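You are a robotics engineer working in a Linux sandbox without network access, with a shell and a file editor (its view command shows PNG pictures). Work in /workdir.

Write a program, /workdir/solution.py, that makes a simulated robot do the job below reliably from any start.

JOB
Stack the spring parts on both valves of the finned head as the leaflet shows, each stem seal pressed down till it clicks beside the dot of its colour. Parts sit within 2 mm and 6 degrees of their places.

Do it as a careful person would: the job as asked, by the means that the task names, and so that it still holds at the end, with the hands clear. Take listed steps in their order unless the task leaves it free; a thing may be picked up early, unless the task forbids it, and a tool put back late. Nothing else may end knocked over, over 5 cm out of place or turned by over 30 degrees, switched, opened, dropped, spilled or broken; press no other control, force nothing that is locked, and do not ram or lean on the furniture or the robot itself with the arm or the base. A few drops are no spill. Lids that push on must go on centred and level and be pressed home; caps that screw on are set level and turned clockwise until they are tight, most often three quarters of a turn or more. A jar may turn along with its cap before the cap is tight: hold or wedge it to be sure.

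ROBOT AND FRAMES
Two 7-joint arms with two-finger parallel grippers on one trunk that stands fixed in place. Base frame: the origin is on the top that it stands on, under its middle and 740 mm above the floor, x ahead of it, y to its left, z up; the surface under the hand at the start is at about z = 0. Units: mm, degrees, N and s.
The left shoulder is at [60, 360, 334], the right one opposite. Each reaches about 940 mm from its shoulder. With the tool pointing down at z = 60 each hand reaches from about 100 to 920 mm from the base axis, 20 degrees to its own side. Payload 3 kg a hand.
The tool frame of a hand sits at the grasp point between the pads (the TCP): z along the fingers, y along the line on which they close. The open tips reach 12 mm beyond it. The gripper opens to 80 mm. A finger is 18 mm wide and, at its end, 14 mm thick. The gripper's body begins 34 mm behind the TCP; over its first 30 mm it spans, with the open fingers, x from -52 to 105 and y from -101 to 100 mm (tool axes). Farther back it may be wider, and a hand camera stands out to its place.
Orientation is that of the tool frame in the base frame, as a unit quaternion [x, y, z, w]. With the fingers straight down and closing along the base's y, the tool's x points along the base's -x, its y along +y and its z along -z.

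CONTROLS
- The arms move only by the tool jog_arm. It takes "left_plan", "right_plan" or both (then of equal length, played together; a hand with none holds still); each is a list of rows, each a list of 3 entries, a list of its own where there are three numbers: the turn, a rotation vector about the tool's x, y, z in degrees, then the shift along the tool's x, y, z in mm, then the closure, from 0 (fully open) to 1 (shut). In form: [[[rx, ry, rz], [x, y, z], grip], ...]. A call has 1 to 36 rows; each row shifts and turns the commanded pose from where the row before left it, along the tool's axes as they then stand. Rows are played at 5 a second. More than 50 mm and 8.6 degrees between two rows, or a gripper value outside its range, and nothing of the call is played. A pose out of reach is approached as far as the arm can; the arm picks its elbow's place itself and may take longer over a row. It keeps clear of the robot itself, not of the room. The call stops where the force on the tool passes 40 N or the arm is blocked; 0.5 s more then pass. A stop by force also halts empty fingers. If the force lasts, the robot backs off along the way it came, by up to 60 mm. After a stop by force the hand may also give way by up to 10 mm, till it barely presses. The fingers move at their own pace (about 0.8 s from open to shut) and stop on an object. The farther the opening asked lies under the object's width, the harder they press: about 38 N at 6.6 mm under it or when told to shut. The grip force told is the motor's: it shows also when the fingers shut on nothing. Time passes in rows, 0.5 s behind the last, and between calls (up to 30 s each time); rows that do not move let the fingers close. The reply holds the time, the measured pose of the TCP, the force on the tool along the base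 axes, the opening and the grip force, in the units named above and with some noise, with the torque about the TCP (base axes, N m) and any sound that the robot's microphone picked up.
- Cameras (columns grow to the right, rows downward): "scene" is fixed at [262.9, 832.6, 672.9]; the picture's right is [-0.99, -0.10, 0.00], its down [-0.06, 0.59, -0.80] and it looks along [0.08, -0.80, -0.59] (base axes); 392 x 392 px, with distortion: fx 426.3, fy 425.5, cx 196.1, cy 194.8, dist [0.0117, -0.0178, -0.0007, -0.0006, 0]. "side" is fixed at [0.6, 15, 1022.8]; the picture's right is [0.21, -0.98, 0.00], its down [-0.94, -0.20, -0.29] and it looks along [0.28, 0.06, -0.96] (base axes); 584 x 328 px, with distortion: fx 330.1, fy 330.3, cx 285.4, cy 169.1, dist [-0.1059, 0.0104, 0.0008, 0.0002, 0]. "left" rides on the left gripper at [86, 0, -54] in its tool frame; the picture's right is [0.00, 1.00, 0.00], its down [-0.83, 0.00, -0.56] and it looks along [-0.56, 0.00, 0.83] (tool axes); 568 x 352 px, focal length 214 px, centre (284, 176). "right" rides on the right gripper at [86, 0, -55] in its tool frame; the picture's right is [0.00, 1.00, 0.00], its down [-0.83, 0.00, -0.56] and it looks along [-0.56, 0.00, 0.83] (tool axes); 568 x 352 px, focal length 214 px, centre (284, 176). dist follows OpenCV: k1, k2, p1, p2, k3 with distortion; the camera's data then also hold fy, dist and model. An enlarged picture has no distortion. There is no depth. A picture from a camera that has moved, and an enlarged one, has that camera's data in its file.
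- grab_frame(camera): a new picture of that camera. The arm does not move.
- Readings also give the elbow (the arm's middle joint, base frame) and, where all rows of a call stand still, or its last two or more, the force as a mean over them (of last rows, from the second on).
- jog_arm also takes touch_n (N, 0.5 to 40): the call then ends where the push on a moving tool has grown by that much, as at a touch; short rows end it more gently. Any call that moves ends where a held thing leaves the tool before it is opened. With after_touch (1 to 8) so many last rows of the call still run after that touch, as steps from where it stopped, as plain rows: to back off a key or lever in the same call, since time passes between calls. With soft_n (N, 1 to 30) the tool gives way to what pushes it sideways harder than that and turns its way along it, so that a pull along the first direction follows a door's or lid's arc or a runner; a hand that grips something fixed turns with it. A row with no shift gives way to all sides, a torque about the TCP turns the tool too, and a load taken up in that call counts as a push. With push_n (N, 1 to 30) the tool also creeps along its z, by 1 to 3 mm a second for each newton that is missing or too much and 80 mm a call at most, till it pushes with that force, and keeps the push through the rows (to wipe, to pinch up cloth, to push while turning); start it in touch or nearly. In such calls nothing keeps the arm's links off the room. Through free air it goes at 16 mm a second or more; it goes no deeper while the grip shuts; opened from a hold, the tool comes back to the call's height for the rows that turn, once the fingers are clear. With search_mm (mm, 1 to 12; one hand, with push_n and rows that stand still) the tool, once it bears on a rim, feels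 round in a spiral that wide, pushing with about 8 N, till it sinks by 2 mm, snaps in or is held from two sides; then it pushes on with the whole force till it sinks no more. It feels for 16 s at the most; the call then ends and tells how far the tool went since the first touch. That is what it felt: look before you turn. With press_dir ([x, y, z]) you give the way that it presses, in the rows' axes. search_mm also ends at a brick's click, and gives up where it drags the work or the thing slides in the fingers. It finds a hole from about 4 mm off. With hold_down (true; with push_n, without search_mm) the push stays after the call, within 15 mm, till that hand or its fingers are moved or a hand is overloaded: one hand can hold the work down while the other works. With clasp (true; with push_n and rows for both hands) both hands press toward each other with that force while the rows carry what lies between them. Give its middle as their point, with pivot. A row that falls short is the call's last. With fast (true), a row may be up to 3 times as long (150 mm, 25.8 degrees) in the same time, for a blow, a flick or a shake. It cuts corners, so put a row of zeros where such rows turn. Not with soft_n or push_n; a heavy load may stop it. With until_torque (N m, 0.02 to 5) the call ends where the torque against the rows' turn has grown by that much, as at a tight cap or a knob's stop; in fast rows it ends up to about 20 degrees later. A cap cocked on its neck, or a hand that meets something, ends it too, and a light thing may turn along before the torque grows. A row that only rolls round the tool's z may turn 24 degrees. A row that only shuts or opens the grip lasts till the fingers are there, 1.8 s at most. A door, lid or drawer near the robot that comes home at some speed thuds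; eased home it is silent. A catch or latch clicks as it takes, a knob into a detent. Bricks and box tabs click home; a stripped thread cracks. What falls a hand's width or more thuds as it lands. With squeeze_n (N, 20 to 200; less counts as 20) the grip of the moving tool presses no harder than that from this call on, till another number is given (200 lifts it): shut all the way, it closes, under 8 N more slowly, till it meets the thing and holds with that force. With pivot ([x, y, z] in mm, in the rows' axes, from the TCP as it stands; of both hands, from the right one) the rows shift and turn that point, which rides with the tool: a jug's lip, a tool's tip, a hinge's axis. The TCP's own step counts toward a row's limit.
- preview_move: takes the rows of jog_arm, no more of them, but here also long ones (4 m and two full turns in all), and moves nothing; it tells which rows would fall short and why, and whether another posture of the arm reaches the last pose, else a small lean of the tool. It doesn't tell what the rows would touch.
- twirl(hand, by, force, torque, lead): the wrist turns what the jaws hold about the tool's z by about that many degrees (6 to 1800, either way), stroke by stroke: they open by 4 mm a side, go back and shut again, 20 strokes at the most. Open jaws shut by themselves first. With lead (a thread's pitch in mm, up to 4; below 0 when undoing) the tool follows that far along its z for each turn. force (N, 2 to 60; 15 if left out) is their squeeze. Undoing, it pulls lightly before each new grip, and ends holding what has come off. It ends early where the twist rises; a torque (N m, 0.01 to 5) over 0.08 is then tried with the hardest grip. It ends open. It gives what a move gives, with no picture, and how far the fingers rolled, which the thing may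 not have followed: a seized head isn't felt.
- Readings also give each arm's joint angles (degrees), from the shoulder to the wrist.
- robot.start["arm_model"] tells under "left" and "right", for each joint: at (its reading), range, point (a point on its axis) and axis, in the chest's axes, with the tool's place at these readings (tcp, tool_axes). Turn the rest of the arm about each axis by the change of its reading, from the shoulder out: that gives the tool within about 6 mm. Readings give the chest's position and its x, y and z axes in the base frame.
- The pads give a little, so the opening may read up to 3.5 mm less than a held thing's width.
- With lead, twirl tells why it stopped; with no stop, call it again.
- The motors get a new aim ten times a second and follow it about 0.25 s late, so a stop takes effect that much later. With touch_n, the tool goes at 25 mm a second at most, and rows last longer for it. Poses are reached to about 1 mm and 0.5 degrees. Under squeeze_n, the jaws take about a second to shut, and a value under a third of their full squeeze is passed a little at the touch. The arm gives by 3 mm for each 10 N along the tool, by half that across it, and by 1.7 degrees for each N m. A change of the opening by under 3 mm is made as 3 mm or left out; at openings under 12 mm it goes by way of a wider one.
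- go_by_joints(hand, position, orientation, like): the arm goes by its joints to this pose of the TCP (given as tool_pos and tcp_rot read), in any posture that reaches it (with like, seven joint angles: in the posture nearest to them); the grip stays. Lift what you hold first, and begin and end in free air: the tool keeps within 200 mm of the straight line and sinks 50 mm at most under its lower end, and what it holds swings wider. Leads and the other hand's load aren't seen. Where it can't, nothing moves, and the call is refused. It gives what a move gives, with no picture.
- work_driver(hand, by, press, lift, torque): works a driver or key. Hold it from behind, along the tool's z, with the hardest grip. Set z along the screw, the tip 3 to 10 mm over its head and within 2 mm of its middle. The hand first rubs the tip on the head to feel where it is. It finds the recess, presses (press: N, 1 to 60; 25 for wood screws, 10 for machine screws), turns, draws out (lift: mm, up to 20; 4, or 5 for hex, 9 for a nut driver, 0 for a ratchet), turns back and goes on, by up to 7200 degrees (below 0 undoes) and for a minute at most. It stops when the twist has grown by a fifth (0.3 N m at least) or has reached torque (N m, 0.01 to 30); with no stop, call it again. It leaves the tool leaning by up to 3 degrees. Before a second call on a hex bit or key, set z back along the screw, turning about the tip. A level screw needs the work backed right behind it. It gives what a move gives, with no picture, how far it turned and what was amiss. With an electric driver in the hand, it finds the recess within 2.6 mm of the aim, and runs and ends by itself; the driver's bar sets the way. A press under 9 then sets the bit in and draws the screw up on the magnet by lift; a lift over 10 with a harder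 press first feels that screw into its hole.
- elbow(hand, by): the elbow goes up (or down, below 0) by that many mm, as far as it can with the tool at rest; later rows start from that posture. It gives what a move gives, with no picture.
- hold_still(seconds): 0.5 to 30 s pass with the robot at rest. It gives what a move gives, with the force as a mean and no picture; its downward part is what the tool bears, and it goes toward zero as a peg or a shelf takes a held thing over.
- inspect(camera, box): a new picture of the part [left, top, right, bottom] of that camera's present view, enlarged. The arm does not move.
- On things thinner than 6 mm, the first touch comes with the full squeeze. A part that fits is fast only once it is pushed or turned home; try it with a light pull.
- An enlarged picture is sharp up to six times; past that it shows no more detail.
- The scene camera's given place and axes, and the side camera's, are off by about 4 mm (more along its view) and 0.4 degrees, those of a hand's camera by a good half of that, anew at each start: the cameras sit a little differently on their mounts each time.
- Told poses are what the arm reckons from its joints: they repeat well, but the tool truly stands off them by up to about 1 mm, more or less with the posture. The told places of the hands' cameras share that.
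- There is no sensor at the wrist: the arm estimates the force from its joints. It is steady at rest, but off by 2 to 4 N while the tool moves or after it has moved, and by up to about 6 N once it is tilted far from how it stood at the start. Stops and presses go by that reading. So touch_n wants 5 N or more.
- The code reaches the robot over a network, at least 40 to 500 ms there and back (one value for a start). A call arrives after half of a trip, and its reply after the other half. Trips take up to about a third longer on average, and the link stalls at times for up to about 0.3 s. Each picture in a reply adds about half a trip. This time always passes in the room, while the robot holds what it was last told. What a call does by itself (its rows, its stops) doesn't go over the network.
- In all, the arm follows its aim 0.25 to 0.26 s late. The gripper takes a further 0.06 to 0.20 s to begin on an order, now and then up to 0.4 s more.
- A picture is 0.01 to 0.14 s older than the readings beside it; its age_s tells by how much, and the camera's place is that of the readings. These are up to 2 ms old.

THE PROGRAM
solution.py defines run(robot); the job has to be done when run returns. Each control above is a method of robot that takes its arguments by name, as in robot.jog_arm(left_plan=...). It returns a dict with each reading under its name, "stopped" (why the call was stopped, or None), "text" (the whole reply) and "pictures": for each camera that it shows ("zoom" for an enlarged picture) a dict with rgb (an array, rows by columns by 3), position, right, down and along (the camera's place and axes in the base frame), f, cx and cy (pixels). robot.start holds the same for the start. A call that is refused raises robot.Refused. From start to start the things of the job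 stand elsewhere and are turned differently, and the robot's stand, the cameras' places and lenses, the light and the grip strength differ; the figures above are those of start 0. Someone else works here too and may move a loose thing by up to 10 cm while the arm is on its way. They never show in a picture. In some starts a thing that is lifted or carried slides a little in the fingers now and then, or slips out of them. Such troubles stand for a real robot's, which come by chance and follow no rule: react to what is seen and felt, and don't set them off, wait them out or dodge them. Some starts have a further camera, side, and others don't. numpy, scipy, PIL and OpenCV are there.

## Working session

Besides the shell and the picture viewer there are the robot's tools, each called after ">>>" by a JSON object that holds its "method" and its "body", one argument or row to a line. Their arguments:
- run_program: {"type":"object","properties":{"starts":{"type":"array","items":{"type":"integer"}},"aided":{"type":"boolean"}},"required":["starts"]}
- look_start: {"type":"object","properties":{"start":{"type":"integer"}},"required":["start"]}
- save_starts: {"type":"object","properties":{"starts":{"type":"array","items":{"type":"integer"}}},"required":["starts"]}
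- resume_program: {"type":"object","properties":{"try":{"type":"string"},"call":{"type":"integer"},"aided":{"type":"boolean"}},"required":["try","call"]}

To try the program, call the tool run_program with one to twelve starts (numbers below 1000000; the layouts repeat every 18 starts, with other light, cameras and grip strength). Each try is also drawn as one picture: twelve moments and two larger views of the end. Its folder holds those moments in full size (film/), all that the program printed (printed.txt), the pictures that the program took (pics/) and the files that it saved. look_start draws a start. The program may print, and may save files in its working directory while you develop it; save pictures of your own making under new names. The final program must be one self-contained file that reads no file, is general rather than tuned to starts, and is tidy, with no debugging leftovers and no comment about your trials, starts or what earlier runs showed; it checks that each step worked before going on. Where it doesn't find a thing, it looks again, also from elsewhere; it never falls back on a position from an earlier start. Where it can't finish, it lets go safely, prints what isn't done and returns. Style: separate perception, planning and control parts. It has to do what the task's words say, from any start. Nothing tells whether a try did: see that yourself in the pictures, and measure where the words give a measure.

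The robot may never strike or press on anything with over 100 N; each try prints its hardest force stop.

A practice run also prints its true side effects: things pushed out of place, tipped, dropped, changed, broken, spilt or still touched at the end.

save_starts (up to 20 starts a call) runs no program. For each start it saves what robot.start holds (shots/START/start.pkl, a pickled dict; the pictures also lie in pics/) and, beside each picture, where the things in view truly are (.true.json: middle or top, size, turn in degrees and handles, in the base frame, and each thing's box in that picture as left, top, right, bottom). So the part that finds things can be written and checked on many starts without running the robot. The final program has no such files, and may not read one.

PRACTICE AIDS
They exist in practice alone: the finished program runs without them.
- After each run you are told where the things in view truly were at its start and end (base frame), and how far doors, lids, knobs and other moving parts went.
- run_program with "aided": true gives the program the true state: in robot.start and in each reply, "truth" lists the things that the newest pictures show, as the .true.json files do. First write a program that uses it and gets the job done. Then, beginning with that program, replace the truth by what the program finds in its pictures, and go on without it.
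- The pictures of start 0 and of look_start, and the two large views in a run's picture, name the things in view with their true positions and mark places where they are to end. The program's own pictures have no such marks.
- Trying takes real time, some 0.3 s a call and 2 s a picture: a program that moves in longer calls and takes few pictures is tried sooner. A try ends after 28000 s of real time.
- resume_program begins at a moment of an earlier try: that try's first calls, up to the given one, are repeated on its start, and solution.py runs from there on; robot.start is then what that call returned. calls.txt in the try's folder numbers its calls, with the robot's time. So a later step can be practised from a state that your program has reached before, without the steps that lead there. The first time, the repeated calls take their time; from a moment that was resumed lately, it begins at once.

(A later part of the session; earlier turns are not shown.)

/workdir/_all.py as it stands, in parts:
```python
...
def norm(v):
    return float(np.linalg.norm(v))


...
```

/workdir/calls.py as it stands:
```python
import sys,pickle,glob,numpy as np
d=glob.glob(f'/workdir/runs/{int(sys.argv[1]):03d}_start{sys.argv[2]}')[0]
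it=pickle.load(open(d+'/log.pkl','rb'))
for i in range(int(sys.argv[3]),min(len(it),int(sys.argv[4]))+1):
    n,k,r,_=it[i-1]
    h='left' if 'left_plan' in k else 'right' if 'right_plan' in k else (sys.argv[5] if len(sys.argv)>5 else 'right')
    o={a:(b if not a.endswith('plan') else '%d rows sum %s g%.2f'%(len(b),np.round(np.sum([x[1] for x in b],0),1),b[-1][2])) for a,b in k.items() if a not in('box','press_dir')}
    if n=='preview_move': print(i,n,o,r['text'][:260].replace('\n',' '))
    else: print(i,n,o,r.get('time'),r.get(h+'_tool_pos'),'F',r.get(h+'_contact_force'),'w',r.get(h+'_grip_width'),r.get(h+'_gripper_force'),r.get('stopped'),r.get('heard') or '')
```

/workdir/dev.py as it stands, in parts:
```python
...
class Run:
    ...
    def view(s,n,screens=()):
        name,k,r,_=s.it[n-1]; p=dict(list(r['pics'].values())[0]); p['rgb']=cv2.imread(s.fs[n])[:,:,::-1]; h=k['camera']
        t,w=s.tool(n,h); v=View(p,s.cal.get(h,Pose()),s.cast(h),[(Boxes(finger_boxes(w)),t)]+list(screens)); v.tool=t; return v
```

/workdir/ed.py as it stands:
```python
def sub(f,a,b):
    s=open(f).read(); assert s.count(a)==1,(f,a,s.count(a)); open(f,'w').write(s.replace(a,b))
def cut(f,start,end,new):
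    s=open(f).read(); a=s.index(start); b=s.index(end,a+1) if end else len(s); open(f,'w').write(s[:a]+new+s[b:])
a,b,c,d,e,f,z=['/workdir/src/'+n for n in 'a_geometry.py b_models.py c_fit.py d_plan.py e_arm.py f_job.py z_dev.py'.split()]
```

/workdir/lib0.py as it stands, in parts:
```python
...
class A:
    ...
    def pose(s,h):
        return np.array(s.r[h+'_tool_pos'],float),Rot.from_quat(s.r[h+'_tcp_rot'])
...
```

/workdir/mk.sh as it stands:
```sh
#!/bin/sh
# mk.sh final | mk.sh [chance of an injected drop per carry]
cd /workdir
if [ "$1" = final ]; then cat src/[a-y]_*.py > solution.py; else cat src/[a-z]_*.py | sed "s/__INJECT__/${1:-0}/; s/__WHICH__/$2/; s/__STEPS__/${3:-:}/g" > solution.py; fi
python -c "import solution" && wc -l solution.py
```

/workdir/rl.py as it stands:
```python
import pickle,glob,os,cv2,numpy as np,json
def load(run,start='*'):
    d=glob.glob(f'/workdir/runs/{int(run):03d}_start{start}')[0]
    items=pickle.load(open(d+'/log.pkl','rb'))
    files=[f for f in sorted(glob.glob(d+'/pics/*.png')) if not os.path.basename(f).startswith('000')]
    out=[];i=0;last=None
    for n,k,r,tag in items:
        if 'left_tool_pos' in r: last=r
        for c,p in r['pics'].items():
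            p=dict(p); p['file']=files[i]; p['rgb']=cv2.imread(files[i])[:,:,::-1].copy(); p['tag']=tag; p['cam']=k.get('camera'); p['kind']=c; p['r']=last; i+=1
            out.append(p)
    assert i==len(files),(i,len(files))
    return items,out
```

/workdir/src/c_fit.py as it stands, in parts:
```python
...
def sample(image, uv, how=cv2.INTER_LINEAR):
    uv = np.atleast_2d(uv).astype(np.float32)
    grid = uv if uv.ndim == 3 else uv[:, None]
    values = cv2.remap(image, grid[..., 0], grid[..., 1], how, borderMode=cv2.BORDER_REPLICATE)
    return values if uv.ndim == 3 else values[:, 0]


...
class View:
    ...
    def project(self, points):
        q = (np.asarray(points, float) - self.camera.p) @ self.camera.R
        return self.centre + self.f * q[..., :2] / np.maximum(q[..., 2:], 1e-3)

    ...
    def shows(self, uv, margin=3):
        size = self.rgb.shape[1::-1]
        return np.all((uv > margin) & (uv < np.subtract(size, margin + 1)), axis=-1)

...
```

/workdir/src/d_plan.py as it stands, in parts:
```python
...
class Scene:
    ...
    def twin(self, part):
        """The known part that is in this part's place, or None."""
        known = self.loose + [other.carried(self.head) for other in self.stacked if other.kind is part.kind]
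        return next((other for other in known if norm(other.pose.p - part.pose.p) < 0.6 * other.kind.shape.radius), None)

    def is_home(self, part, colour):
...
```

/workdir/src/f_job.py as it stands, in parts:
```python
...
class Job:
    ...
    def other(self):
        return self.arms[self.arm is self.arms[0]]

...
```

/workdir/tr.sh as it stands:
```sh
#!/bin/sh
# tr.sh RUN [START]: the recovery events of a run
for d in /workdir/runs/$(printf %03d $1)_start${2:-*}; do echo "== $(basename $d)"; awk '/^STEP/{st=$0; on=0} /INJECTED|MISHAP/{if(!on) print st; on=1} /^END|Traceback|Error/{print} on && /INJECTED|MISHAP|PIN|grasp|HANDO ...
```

>>> {"method": "run_program", "body": {
  "starts": [11,15,1,8,10,14]
}}

```text
start 11: the program ran to its end; ended at 3274 s after 1889 calls; force stops 0; side effects: none; picture: runs/036_start11/film.png
truly, at the start (base frame, mm): finned head middle [326.0, -25.0, 54.0], turned 31.0 degrees; spring seat middle [261.0, 157.0, 16.0], turned -92.0 degrees; inner spring middle [272.0, -199.0, 23.0], turned -110.0 degrees; outer spring middle [249.0, -265.0, 25.0], turned -110.0 degrees; spring retainer middle [265.0, 267.0, 16.0], turned -92.0 degrees; spring seat middle [317.0, 155.0, 16.0], turned -92.0 degrees; inner spring middle [325.0, -218.0, 23.0], turned -110.0 degrees; outer spring middle [301.0, -284.0, 25.0], turned -110.0 degrees; spring retainer middle [321.0, 265.0, 16.0], turned -92.0 degrees; green stem seal middle [263.0, 212.0, 11.0], turned -92.0 degrees; red stem seal middle [319.0, 210.0, 11.0], turned -92.0 degrees; spring leaflet middle [561.0, 57.0, 133.0], turned -87.0 degrees; seal tray middle [291.0, 211.0, 9.0], turned -92.0 degrees; spring tray middle [287.0, -242.0, 8.0],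 turned -110.0 degrees
truly, at the end (base frame, mm): finned head middle [325.0, -25.0, 54.0], turned 31.0 degrees; spring seat middle [300.0, -40.0, 61.0], turned -137.0 degrees; inner spring middle [617.0, 402.0, 11.0], turned 22.0 degrees; outer spring middle [248.0, -265.0, 25.0], turned -110.0 degrees; spring retainer middle [265.0, 267.0, 16.0], turned -92.0 degrees; spring seat middle [350.0, -10.0, 61.0], turned -44.0 degrees; inner spring middle [350.0, -10.0, 81.0], turned -137.0 degrees; outer spring middle [301.0, -284.0, 25.0], turned -110.0 degrees; spring retainer middle [321.0, 266.0, 16.0], turned -92.0 degrees; green stem seal middle [301.0, -40.0, 71.0], turned -92.0 degrees; red stem seal middle [350.0, -10.0, 71.0], turned -92.0 degrees; spring leaflet middle [561.0, 57.0, 133.0], turned -87.0 degrees; seal tray middle [292.0, 212.0, 9.0], turned -92.0 degrees; spring tray middle [287.0, -242.0, 8.0], turned -110.0 degrees
Looking again: the inner spring slipped out of the fingers
Looking again: the inner spring slipped out of the fingers
Looking again: the inner spring slipped out of the fingers
Looking again: the inner spring slipped out of the fingers
Looking again: the inner spring slipped out of the fingers
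Looking again: the inner spring can't be found
Looking again: the inner spring can't be found
Looking again: the inner spring can't be found
Looking again: the inner spring can't be found
Looking again: the inner spring can't be found
Looking again: the inner spring can't be found
Looking again: the inner spring can't be found
Looking again: the inner spring can't be found
Looking again: the inner spring can't be found
Looking again: the inner spring can't be found
Giving up: the inner spring can't be brought home. Not done: inner spring by the green dot, outer spring by the red dot, outer spring by the green dot, spring retainer by the red dot, spring retainer by the green dot

start 15: the program ran to its end; ended at 3378 s after 2134 calls; force stops 0; side effects: none; picture: runs/036_start15/film.png
truly, at the start (base frame, mm): finned head middle [330.0, -39.0, 54.0], turned -175.0 degrees; spring seat middle [283.0, 98.0, 16.0], turned -81.0 degrees; inner spring middle [284.0, -267.0, 23.0], turned -78.0 degrees; outer spring middle [299.0, -336.0, 25.0], turned -78.0 degrees; spring retainer middle [267.0, 207.0, 16.0], turned -81.0 degrees; spring seat middle [339.0, 107.0, 16.0], turned -81.0 degrees; inner spring middle [339.0, -255.0, 23.0], turned -78.0 degrees; outer spring middle [354.0, -324.0, 25.0], turned -78.0 degrees; spring retainer middle [322.0, 215.0, 16.0], turned -81.0 degrees; spring leaflet middle [539.0, -65.0, 133.0], turned -93.0 degrees; spring tray middle [319.0, -296.0, 8.0], turned -78.0 degrees; seal tray middle [303.0, 157.0, 9.0], turned -81.0 degrees
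truly, at the end (base frame, mm): finned head middle [330.0, -39.0, 54.0], turned -175.0 degrees; spring seat middle [301.0, -42.0, 61.0], turned -81.0 degrees; inner spring middle [301.0, -42.0, 81.0], turned -75.0 degrees; outer spring middle [359.0, -37.0, 81.0], turned -62.0 degrees; spring retainer middle [301.0, -42.0, 99.0], turned -80.0 degrees; spring seat middle [359.0, -37.0, 61.0], turned -172.0 degrees; inner spring middle [359.0, -37.0, 81.0], turned -166.0 degrees; outer spring middle [301.0, -42.0, 81.0], turned -76.0 degrees; spring retainer middle [359.0, -37.0, 99.0], turned -81.0 degrees; green stem seal middle [359.0, -37.0, 71.0], turned -82.0 degrees; spring leaflet middle [539.0, -65.0, 133.0], turned -93.0 degrees; seal tray middle [302.0, 155.0, 9.0], turned -81.0 degrees
Looking again: the inner spring slipped out of the fingers
Looking again: the inner spring can't be found
Looking again: the inner spring can't be found
Looking again: the inner spring can't be found
Looking again: the inner spring can't be found
Looking again: the left hand was stopped on its way
Looking again: the inner spring can't be found
Looking again: the inner spring can't be found
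Looking again: the inner spring can't be found
Looking again: the inner spring slipped out of the fingers
Looking again: the outer spring slipped out of the fingers
Looking again: the outer spring slipped out of the fingers

start 1: the program ran to its end; ended at 636 s after 456 calls; force stops 0; side effects: none; picture: runs/036_start1/film.png
truly, at the start (base frame, mm): finned head middle [283.0, -3.0, 54.0], turned 54.0 degrees; spring seat middle [272.0, 155.0, 16.0], turned -90.0 degrees; inner spring middle [259.0, -226.0, 23.0], turned -93.0 degrees; outer spring middle [255.0, -295.0, 25.0], turned -93.0 degrees; spring retainer middle [272.0, 265.0, 16.0], turned -90.0 degrees; spring seat middle [328.0, 155.0, 16.0], turned -90.0 degrees; inner spring middle [315.0, -229.0, 23.0], turned -93.0 degrees; outer spring middle [311.0, -298.0, 25.0], turned -93.0 degrees; spring retainer middle [328.0, 265.0, 16.0], turned -90.0 degrees; green stem seal middle [272.0, 210.0, 11.0], turned -90.0 degrees; red stem seal middle [328.0, 210.0, 11.0], turned -90.0 degrees; spring leaflet middle [556.0, -34.0, 133.0], turned -75.0 degrees
truly, at the end (base frame, mm): finned head middle [283.0, -3.0, 54.0], turned 55.0 degrees; spring seat middle [300.0, 21.0, 61.0], turned -30.0 degrees; inner spring middle [300.0, 21.0, 81.0], turned -121.0 degrees; outer spring middle [300.0, 20.0, 81.0], turned -63.0 degrees; spring retainer middle [300.0, 21.0, 99.0], turned -90.0 degrees; spring seat middle [266.0, -27.0, 61.0], turned -15.0 degrees; inner spring middle [266.0, -26.0, 81.0], turned -63.0 degrees; outer spring middle [266.0, -27.0, 81.0], turned -59.0 degrees; spring retainer middle [266.0, -27.0, 99.0], turned -91.0 degrees; green stem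 seal middle [266.0, -27.0, 71.0], turned -75.0 degrees; spring leaflet middle [556.0, -34.0, 133.0], turned -75.0 degrees; seal tray middle [299.0, 208.0, 9.0], turned -90.0 degrees; spring tray middle [285.0, -262.0, 8.0], turned -93.0 degrees
Looking again: the inner spring slipped out of the fingers
Looking again: the outer spring slipped out of the fingers

start 8: the program ran to its end; ended at 669 s after 474 calls; force stops 0; side effects: none; picture: runs/036_start8/film.png
truly, at the start (base frame, mm): finned head middle [259.0, 8.0, 54.0], turned 72.0 degrees; spring seat middle [272.0, 155.0, 16.0], turned -90.0 degrees; inner spring middle [253.0, -178.0, 23.0], turned -93.0 degrees; outer spring middle [249.0, -248.0, 25.0], turned -93.0 degrees; spring retainer middle [272.0, 265.0, 16.0], turned -90.0 degrees; spring seat middle [328.0, 155.0, 16.0], turned -90.0 degrees; inner spring middle [309.0, -181.0, 23.0], turned -93.0 degrees; outer spring middle [305.0, -251.0, 25.0], turned -93.0 degrees; spring retainer middle [328.0, 265.0, 16.0], turned -90.0 degrees; green stem seal middle [272.0, 210.0, 11.0], turned -90.0 degrees; red stem seal middle [328.0, 210.0, 11.0], turned -90.0 degrees; spring leaflet middle [564.0, -18.0, 133.0], turned -94.0 degrees; seal tray middle [300.0, 210.0, 9.0], turned -90.0 degrees; spring tray middle [279.0, -215.0, 8.0], turned -93.0 degrees
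truly, at the end (base frame, mm): finned head middle [258.0, 7.0, 54.0], turned 72.0 degrees; spring seat middle [267.0, 35.0, 61.0], turned -15.0 degrees; inner spring middle [267.0, 35.0, 81.0], turned -120.0 degrees; outer spring middle [267.0, 35.0, 81.0], turned -61.0 degrees; spring retainer middle [267.0, 34.0, 99.0], turned -90.0 degrees; spring seat middle [249.0, -21.0, 61.0], turned -75.0 degrees; inner spring middle [249.0, -21.0, 81.0], turned -60.0 degrees; outer spring middle [249.0, -21.0, 81.0], turned -47.0 degrees; spring retainer middle [249.0, -21.0, 99.0], turned -90.0 degrees; green stem seal middle [249.0, -20.0, 71.0], turned -89.0 degrees; spring leaflet middle [564.0, -18.0, 133.0], turned -94.0 degrees; seal tray middle [300.0, 210.0, 9.0], turned -90.0 degrees; spring tray middle [278.0, -215.0, 8.0], turned -93.0 degrees
Looking again: the inner spring slipped out of the fingers
Looking again: the inner spring slipped out of the fingers

start 10: the program ran to its end; ended at 740 s after 503 calls; force stops 0; side effects: none; picture: runs/036_start10/film.png
truly, at the start (base frame, mm): finned head middle [306.0, -11.0, 54.0], turned 73.0 degrees; spring seat middle [222.0, 155.0, 16.0], turned -90.0 degrees; inner spring middle [221.0, -211.0, 23.0], turned -80.0 degrees; outer spring middle [233.0, -280.0, 25.0], turned -80.0 degrees; spring retainer middle [222.0, 265.0, 16.0], turned -90.0 degrees; spring seat middle [278.0, 155.0, 16.0], turned -90.0 degrees; inner spring middle [276.0, -201.0, 23.0], turned -80.0 degrees; outer spring middle [288.0, -270.0, 25.0], turned -80.0 degrees; spring retainer middle [278.0, 265.0, 16.0], turned -90.0 degrees; green stem seal middle [222.0, 210.0, 11.0], turned -90.0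 degrees; red stem seal middle [278.0, 210.0, 11.0], turned -90.0 degrees; spring leaflet middle [528.0, -74.0, 133.0], turned -81.0 degrees; spring tray middle [255.0, -240.0, 8.0], turned -80.0 degrees; seal tray middle [250.0, 210.0, 9.0], turned -90.0 degrees
truly, at the end (base frame, mm): finned head middle [306.0, -11.0, 54.0], turned 73.0 degrees; spring seat middle [298.0, -39.0, 61.0], turned -150.0 degrees; inner spring middle [314.0, 16.0, 81.0], turned -80.0 degrees; outer spring middle [298.0, -39.0, 81.0], turned -35.0 degrees; spring retainer middle [298.0, -39.0, 99.0], turned -90.0 degrees; spring seat middle [314.0, 16.0, 61.0], turned -135.0 degrees; inner spring middle [298.0, -39.0, 81.0], turned -44.0 degrees; outer spring middle [314.0, 17.0, 81.0], turned -81.0 degrees; spring retainer middle [314.0, 16.0, 99.0], turned -88.0 degrees; green stem seal middle [298.0, -39.0, 71.0], turned -90.0 degrees; spring leaflet middle [528.0, -74.0, 133.0], turned -81.0 degrees; seal tray middle [250.0, 210.0, 9.0], turned -90.0 degrees; spring tray middle [254.0, -240.0, 8.0], turned -80.0 degrees
Looking again: the inner spring slipped out of the fingers
Looking again: the outer spring slipped out of the fingers

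start 14: the program ran to its end; ended at 2447 s after 1855 calls; force stops 0; side effects: inlet inner spring on the floor; picture: runs/036_start14/film.png
truly, at the start (base frame, mm): finned head middle [185.0, 61.0, 54.0], turned 74.0 degrees; spring seat middle [227.0, 206.0, 16.0], turned -91.0 degrees; inner spring middle [232.0, -202.0, 23.0], turned -59.0 degrees; outer spring middle [267.0, -262.0, 25.0], turned -59.0 degrees; spring retainer middle [230.0, 316.0, 16.0], turned -91.0 degrees; spring seat middle [283.0, 205.0, 16.0], turned -91.0 degrees; inner spring middle [280.0, -174.0, 23.0], turned -59.0 degrees; outer spring middle [315.0, -234.0, 25.0], turned -59.0 degrees; spring retainer middle [286.0, 315.0, 16.0], turned -91.0 degrees; green stem seal middle [229.0, 261.0, 11.0], turned -91.0 degrees; red stem seal middle [285.0, 260.0, 11.0], turned -91.0 degrees; spring leaflet middle [515.0, 98.0, 133.0], turned -87.0 degrees; seal tray middle [257.0, 261.0, 9.0], turned -91.0 degrees; spring tray middle [273.0, -218.0, 8.0], turned -59.0 degrees
truly, at the end (base frame, mm): finned head middle [184.0, 60.0, 54.0], turned 75.0 degrees; spring seat middle [192.0, 88.0, 61.0], turned -91.0 degrees; inner spring middle [-204.0, -810.0, -729.0], turned 14.0 degrees; outer spring middle [267.0, -262.0, 25.0], turned -59.0 degrees; spring retainer middle [229.0, 316.0, 16.0], turned -91.0 degrees; spring seat middle [177.0, 32.0, 61.0], turned -61.0 degrees; inner spring middle [192.0, 88.0, 81.0], turned -63.0 degrees; outer spring middle [315.0, -234.0, 25.0], turned -59.0 degrees; spring retainer middle [285.0, 315.0, 16.0], turned -91.0 degrees; green stem seal middle [177.0, 32.0, 71.0], turned -89.0 degrees; red stem seal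 middle [192.0, 88.0, 71.0], turned -90.0 degrees; spring leaflet middle [515.0, 98.0, 133.0], turned -87.0 degrees; spring tray middle [273.0, -218.0, 8.0], turned -59.0 degrees; seal tray middle [256.0, 261.0, 9.0], turned -91.0 degrees
Looking again: the inner spring slipped out of the fingers
Looking again: the inner spring slipped out of the fingers
Looking again: the inner spring can't be found
Looking again: the inner spring can't be found
Looking again: the inner spring can't be found
Looking again: the inner spring can't be found
Looking again: the inner spring can't be found
Looking again: the inner spring slipped out of the fingers
Looking again: the inner spring isn't where it was
Looking again: the inner spring can't be found
Looking again: the inner spring can't be found
Looking again: the inner spring can't be found
Looking again: the inner spring can't be found
Giving up: the inner spring can't be brought home. Not done: inner spring by the green dot, outer spring by the red dot, outer spring by the green dot, spring retainer by the red dot, spring retainer by the green dot
```

```bash
cd /workdir; for s in 11 14 15; do ./tr.sh 36 $s | grep -v "PIN.* no " | head -42; done
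```

```text
== 036_start11
STEP inner red #195 t [283.8]
!! MISHAP #223 the inner slipped out of the fingers
 #242 PIN inner OK s 0.62 t 0.44 [ 272.44 -199.14 23.39] lean 1.6 px 4.1
 grasp #246 left [ 272.44 -199.14 33.39] yaw -180 tilt 0 open 12 inhand [ 0. 0. 10.] slant 0 bite 19.0
 shut #252 20.5 43.9
!! MISHAP #254 the inner slipped out of the fingers
 #281 PIN inner OK s 0.38 t 0.45 [ 278.25 -170.68 14.91] lean 87.6 px 3.9
 grasp #285 left [ 279. -172.5 21.79] yaw -67 tilt 16 open 12 inhand [0. 0. 7.16] slant 72 bite 16.0
 shut #292 20.3 43.7
 SETDOWN #293 inhand [-0.39 0. 7.85] slant 72 bite 13.5
 #319 PIN inner OK s 0.34 t 0.46 [ 444.09 -341.77 11.4 ] lean 90.7 px 4.0
 grasp #323 left [ 325.99 -216.9 32.5 ] yaw -210 tilt 0 open 12 inhand [ 0. 0. 10.] slant 0 bite 19.0
 shut #329 20.8 44.3
 INJECTED DROP #332 2 12 [ 324.7 -217.1 144.83]
!! MISHAP #334 the inner slipped out of the fingers
 #353 PIN inner OK s 0.62 t 0.43 [ 326.38 -217.6 23.11] lean 1.5 px 4.1
 grasp #357 left [ 326.38 -217.6 33.11] yaw -180 tilt 0 open 12 inhand [ 0. 0. 10.] slant 0 bite 19.0
 shut #363 20.5 44.2
 #369 held s 0.64 [ 0.55 -0.28 8.68] tilt [0.12 0.55] kept [ 0.55 -0.28 8.68]
 #373 left {'touch_n': 14} [351.1, -10.5, 90.4] F [-0.1, 2.0, 3.3] w 20.5 43.9 
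STEP inner green #378 t [625.5]
 INJECTED DROP #410 16 22 [298.74 -32.21 189.49]
!! MISHAP #412 the inner slipped out of the fingers
 #430 PIN inner OK s 0.40 t 0.44 [235.06 57.82 11.04] lean 91.6 px 3.8
 grasp #435 right [231.45 63.05 17.62] yaw 124 tilt 44 open 12 inhand [0. 0. 9.15] slant 44 bite 14.2
 shut #441 20.3 44.3
 SETDOWN #442 inhand [-0.88 0. 9.6 ] slant 44 bite 12.2
 #469 PIN inner OK s 0.58 t 0.47 [360.14 359.78 17.11] lean 1.1 px 4.1
 grasp #473 right [360.14 359.78 27.11] yaw 120 tilt 0 open 12 inhand [ 0. 0. 10.] slant 0 bite 19.2
 shut #479 20.5 43.7
 INJECTED DROP #482 4 20 [352.84 313.63 145.14]
!! MISHAP #484 the inner slipped out of the fingers
!! MISHAP #642 the inner can't be found
!! MISHAP #764 the inner can't be found
!! MISHAP #910 the inner can't be found
!! MISHAP #1037 the inner can't be found
!! MISHAP #1181 the inner can't be found
!! MISHAP #1310 the inner can't be found
!! MISHAP #1455 the inner can't be found
!! MISHAP #1596 the inner can't be found
!! MISHAP #1749 the inner can't be found
== 036_start14
STEP inner red #192 t [228.5]
 INJECTED DROP #227 0 1 [191.43 86.89 149.42]
!! MISHAP #229 the inner slipped out of the fingers
 #323 PIN inner OK s 0.59 t 0.45 [191.58 87.03 79.53] lean 1.0 px 4.1
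STEP inner green #323 t [373.9]
 INJECTED DROP #336 12 13 [176.58 30.23 146.76]
!! MISHAP #338 the inner slipped out of the fingers
!! MISHAP #505 the inner can't be found
!! MISHAP #647 the inner can't be found
!! MISHAP #767 the inner can't be found
!! MISHAP #925 the inner can't be found
!! MISHAP #1061 the inner can't be found
 #1086 PIN inner OK s 0.38 t 0.44 [183.31 85.49 78.72] lean 39.8 px 4.3
 grasp #1089 right [182.02 84.11 89.92] yaw 192 tilt 25 open 12 inhand [6. 0. 9.65] slant 15 bite 12.0
 shut #1095 20.7 34.6
 INJECTED DROP #1098 1 9 [183.5 77.68 153.4 ]
!! MISHAP #1100 the inner slipped out of the fingers
 #1235 PIN inner OK s 0.33 t 0.48 [283.87 206.26 9.74] lean 24.8 px 3.8
 grasp #1239 right [282.04 203.75 24.02] yaw 102 tilt 12 open 12 inhand [ 0. 0. 14.62] slant 15 bite 14.5
!! MISHAP #1240 the inner isn't where it was
!! MISHAP #1431 the inner can't be found
!! MISHAP #1567 the inner can't be found
!! MISHAP #1726 the inner can't be found
!! MISHAP #1846 the inner can't be found
!! MISHAP #1852 the inner can't be brought home
END real 2424 s cpu 852 s #1855
== 036_start15
STEP inner red #193 t [259.6]
 INJECTED DROP #222 9 12 [309.57 -90. 146.39]
!! MISHAP #224 the inner slipped out of the fingers
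 grasp #376 left [ 285.22 -268.93 32.5 ] yaw -90 tilt 0 open 12 inhand [ 0. 0. 10.] slant 0 bite 19.2
 shut #382 20.6 40.0
 #388 held s 0.54 [0.35 0.55 9.76] tilt [-0.52 0.45] kept [0.35 0.55 9.76]
 #392 left {'touch_n': 14} [300.6, -43.3, 90.2] F [0.4, -0.9, -0.4] w 20.6 40.1 
STEP inner green #397 t [619.9]
!! MISHAP #557 the inner can't be found
!! MISHAP #743 the inner can't be found
!! MISHAP #871 the inner can't be found
!! MISHAP #1076 the inner can't be found
!! MISHAP #1217 the left hand was stopped on its way
!! MISHAP #1410 the inner can't be found
!! MISHAP #1581 the inner can't be found
!! MISHAP #1794 the inner can't be found
 #1902 PIN inner OK s 0.56 t 0.45 [308.7 -92.66 63.43] lean 2.6 px 4.1
 grasp #1905 left [308.7 -92.66 73.43] yaw -90 tilt 0 open 12 inhand [ 0. 0. 10.] slant 0 bite 19.0
 shut #1911 21.1 39.6
 INJECTED DROP #1914 2 5 [333.56 -65.86 145.56]
!! MISHAP #1916 the inner slipped out of the fingers
 #1935 PIN inner OK s 0.55 t 0.44 [325.63 -74.76 76.35] lean 2.3 px 4.8
 grasp #1938 left [325.63 -74.76 86.35] yaw -15 tilt 0 open 12 inhand [ 0. 0. 10.] slant 0 bite 19.2
 shut #1944 20.6 40.2
 #1950 held s 0.62 [ 0.79 0.69 10.59] tilt [0.22 0.66] kept [ 0.79 0.69 10.59]
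 #1954 left {'touch_n': 14} [358.0, -37.4, 91.9] F [2.8, -0.2, 2.1] w 20.6 41.0 
STEP outer red #1959 t [3097.8]
 INJECTED DROP #1977 0 1 [300.3 -43.07 151.82]
!! MISHAP #1979 the outer slipped out of the fingers
 #2006 PIN outer OK s 0.60 t 0.45 [301.21 -43.11 80.17] lean 0.9 px 3.8
STEP outer green #2006 t [3175.6]
 INJECTED DROP #2019 1 16 [ 299.3 -336.4 130.53]
!! MISHAP #2021 the outer slipped out of the fingers
 #2040 PIN outer OK s 0.65 t 0.43 [ 298.67 -336.32 25.34] lean 0.3 px 3.8
 grasp #2044 left [ 298.67 -336.32 37.34] yaw -60 tilt 0 open 12 inhand [ 0. 0. 12.] slant 0 bite 19.2
 shut #2050 28.8 40.2
 #2056 held s 0.67 [ 0.35 -0.32 11.41] tilt [0.26 0.21] kept [ 0.35 -0.32 11.41]
 #2060 left {'touch_n': 14} [359.0, -37.9, 92.5] F [-0.1, -1.3, -0.1] w 28.6 39.9 
END real 2984 s cpu 1014 s #2134
```

```bash
cd /workdir && cat > t_tab.py <<'E'
from dev import *
ims=[]
for st in (11,14,15,1):
    r=Run(36,st)
    n=[i for i,x in enumerate(r.it,1) if x[0]=='grab_frame'][0]
    v=r.view(n)
    x,y=np.meshgrid(np.arange(-100,900,4.),np.arange(-900,900,4.),indexing='ij')
    uv=v.project(np.dstack([x,y,0*x])); im=sample(v.rgb,uv)*v.shows(uv,0)[...,None]
    im=im[:,:,::-1].astype(np.uint8).copy()
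    cv2.rectangle(im,((-520+900)//4,(60+100)//4),((520+900)//4,(600+100)//4),(0,0,255),1)
    ims.append(im)
cv2.imwrite('v/a.png',np.vstack([np.hstack(ims[:2]),np.hstack(ims[2:])]))
E
python t_tab.py; python calls.py 36 11 293 300 left | cut -c1-200
```

```text
293 jog_arm {'left_plan': '3 rows sum [ 15.2   0.5 -52.9] g1.00'} 470.9 [278.6, -172.1, 77.7] F [0.2, -0.7, -2.0] w 20.3 43.3 None 
294 preview_move {'left_plan': '8 rows sum [-2.341e+02 -1.620e+01 -2.000e-01] g1.00'} left hand would fall short: row 5, 6, 7, 8 (row 5: the arm is stretched; short by 28.0 mm and 8.0 degrees; no clea
295 preview_move {'left_plan': '10 rows sum [-94.6 183.1  43. ] g1.00'} every row is in reach
296 jog_arm {'left_plan': '21 rows sum [-34.4 189.4 -71.8] g1.00'} 476.7 [440.7, -339.5, 145.5] F [-2.2, -0.3, 0.1] w 20.3 43.8 None 
297 jog_arm {'left_plan': '4 rows sum [-24.6   0.   73.5] g1.00', 'touch_n': 9} 480.7 [441.5, -339.1, 67.7] F [-0.4, 1.1, 2.3] w 20.3 43.6 None 
298 hold_still {'seconds': 0.6} 482.1 [441.5, -339.1, 67.9] F [-0.3, 1.0, 2.2] w 20.3 44.2 None 
299 jog_arm {'left_plan': '3 rows sum [-17.3   0.9  47.3] g1.00', 'touch_n': 7} 485.3 [439.7, -340.3, 18.8] F [0.0, 0.4, 1.5] w 20.3 43.6 stopped in row 3 (left hand): the force on the tool changed by
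300 jog_arm {'left_plan': '2 rows sum [0. 0. 0.] g0.62'} 486.8 [439.7, -340.3, 18.7] F [-0.3, 0.5, 0.7] w 30.4 0.1 None 
```

View /workdir/v/a.png

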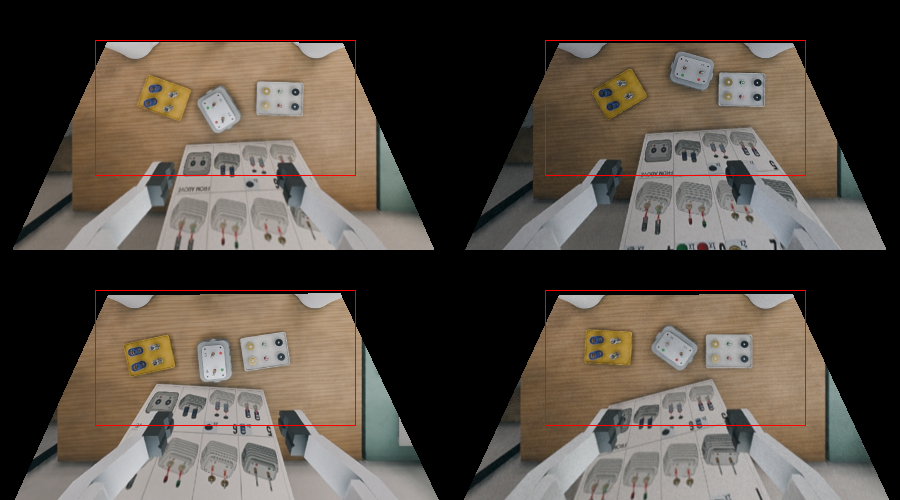

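```bash
cd /workdir && python - <<'E'
from ed import *
sub(d,"""        return next((other for other in known if norm(other.pose.p - part.pose.p) < 0.6 * other.kind.shape.radius), None)
""","""        for other in known:
            shape = other.kind.shape
            if norm(other.pose.p - part.pose.p) < shape.radius * (0.6 if shape.is_flat else 1.2):
                return other
        return None
""")
E
./mk.sh; rm -rf src_v4; cp -r src src_v4
```

```text
1971 solution.py
```

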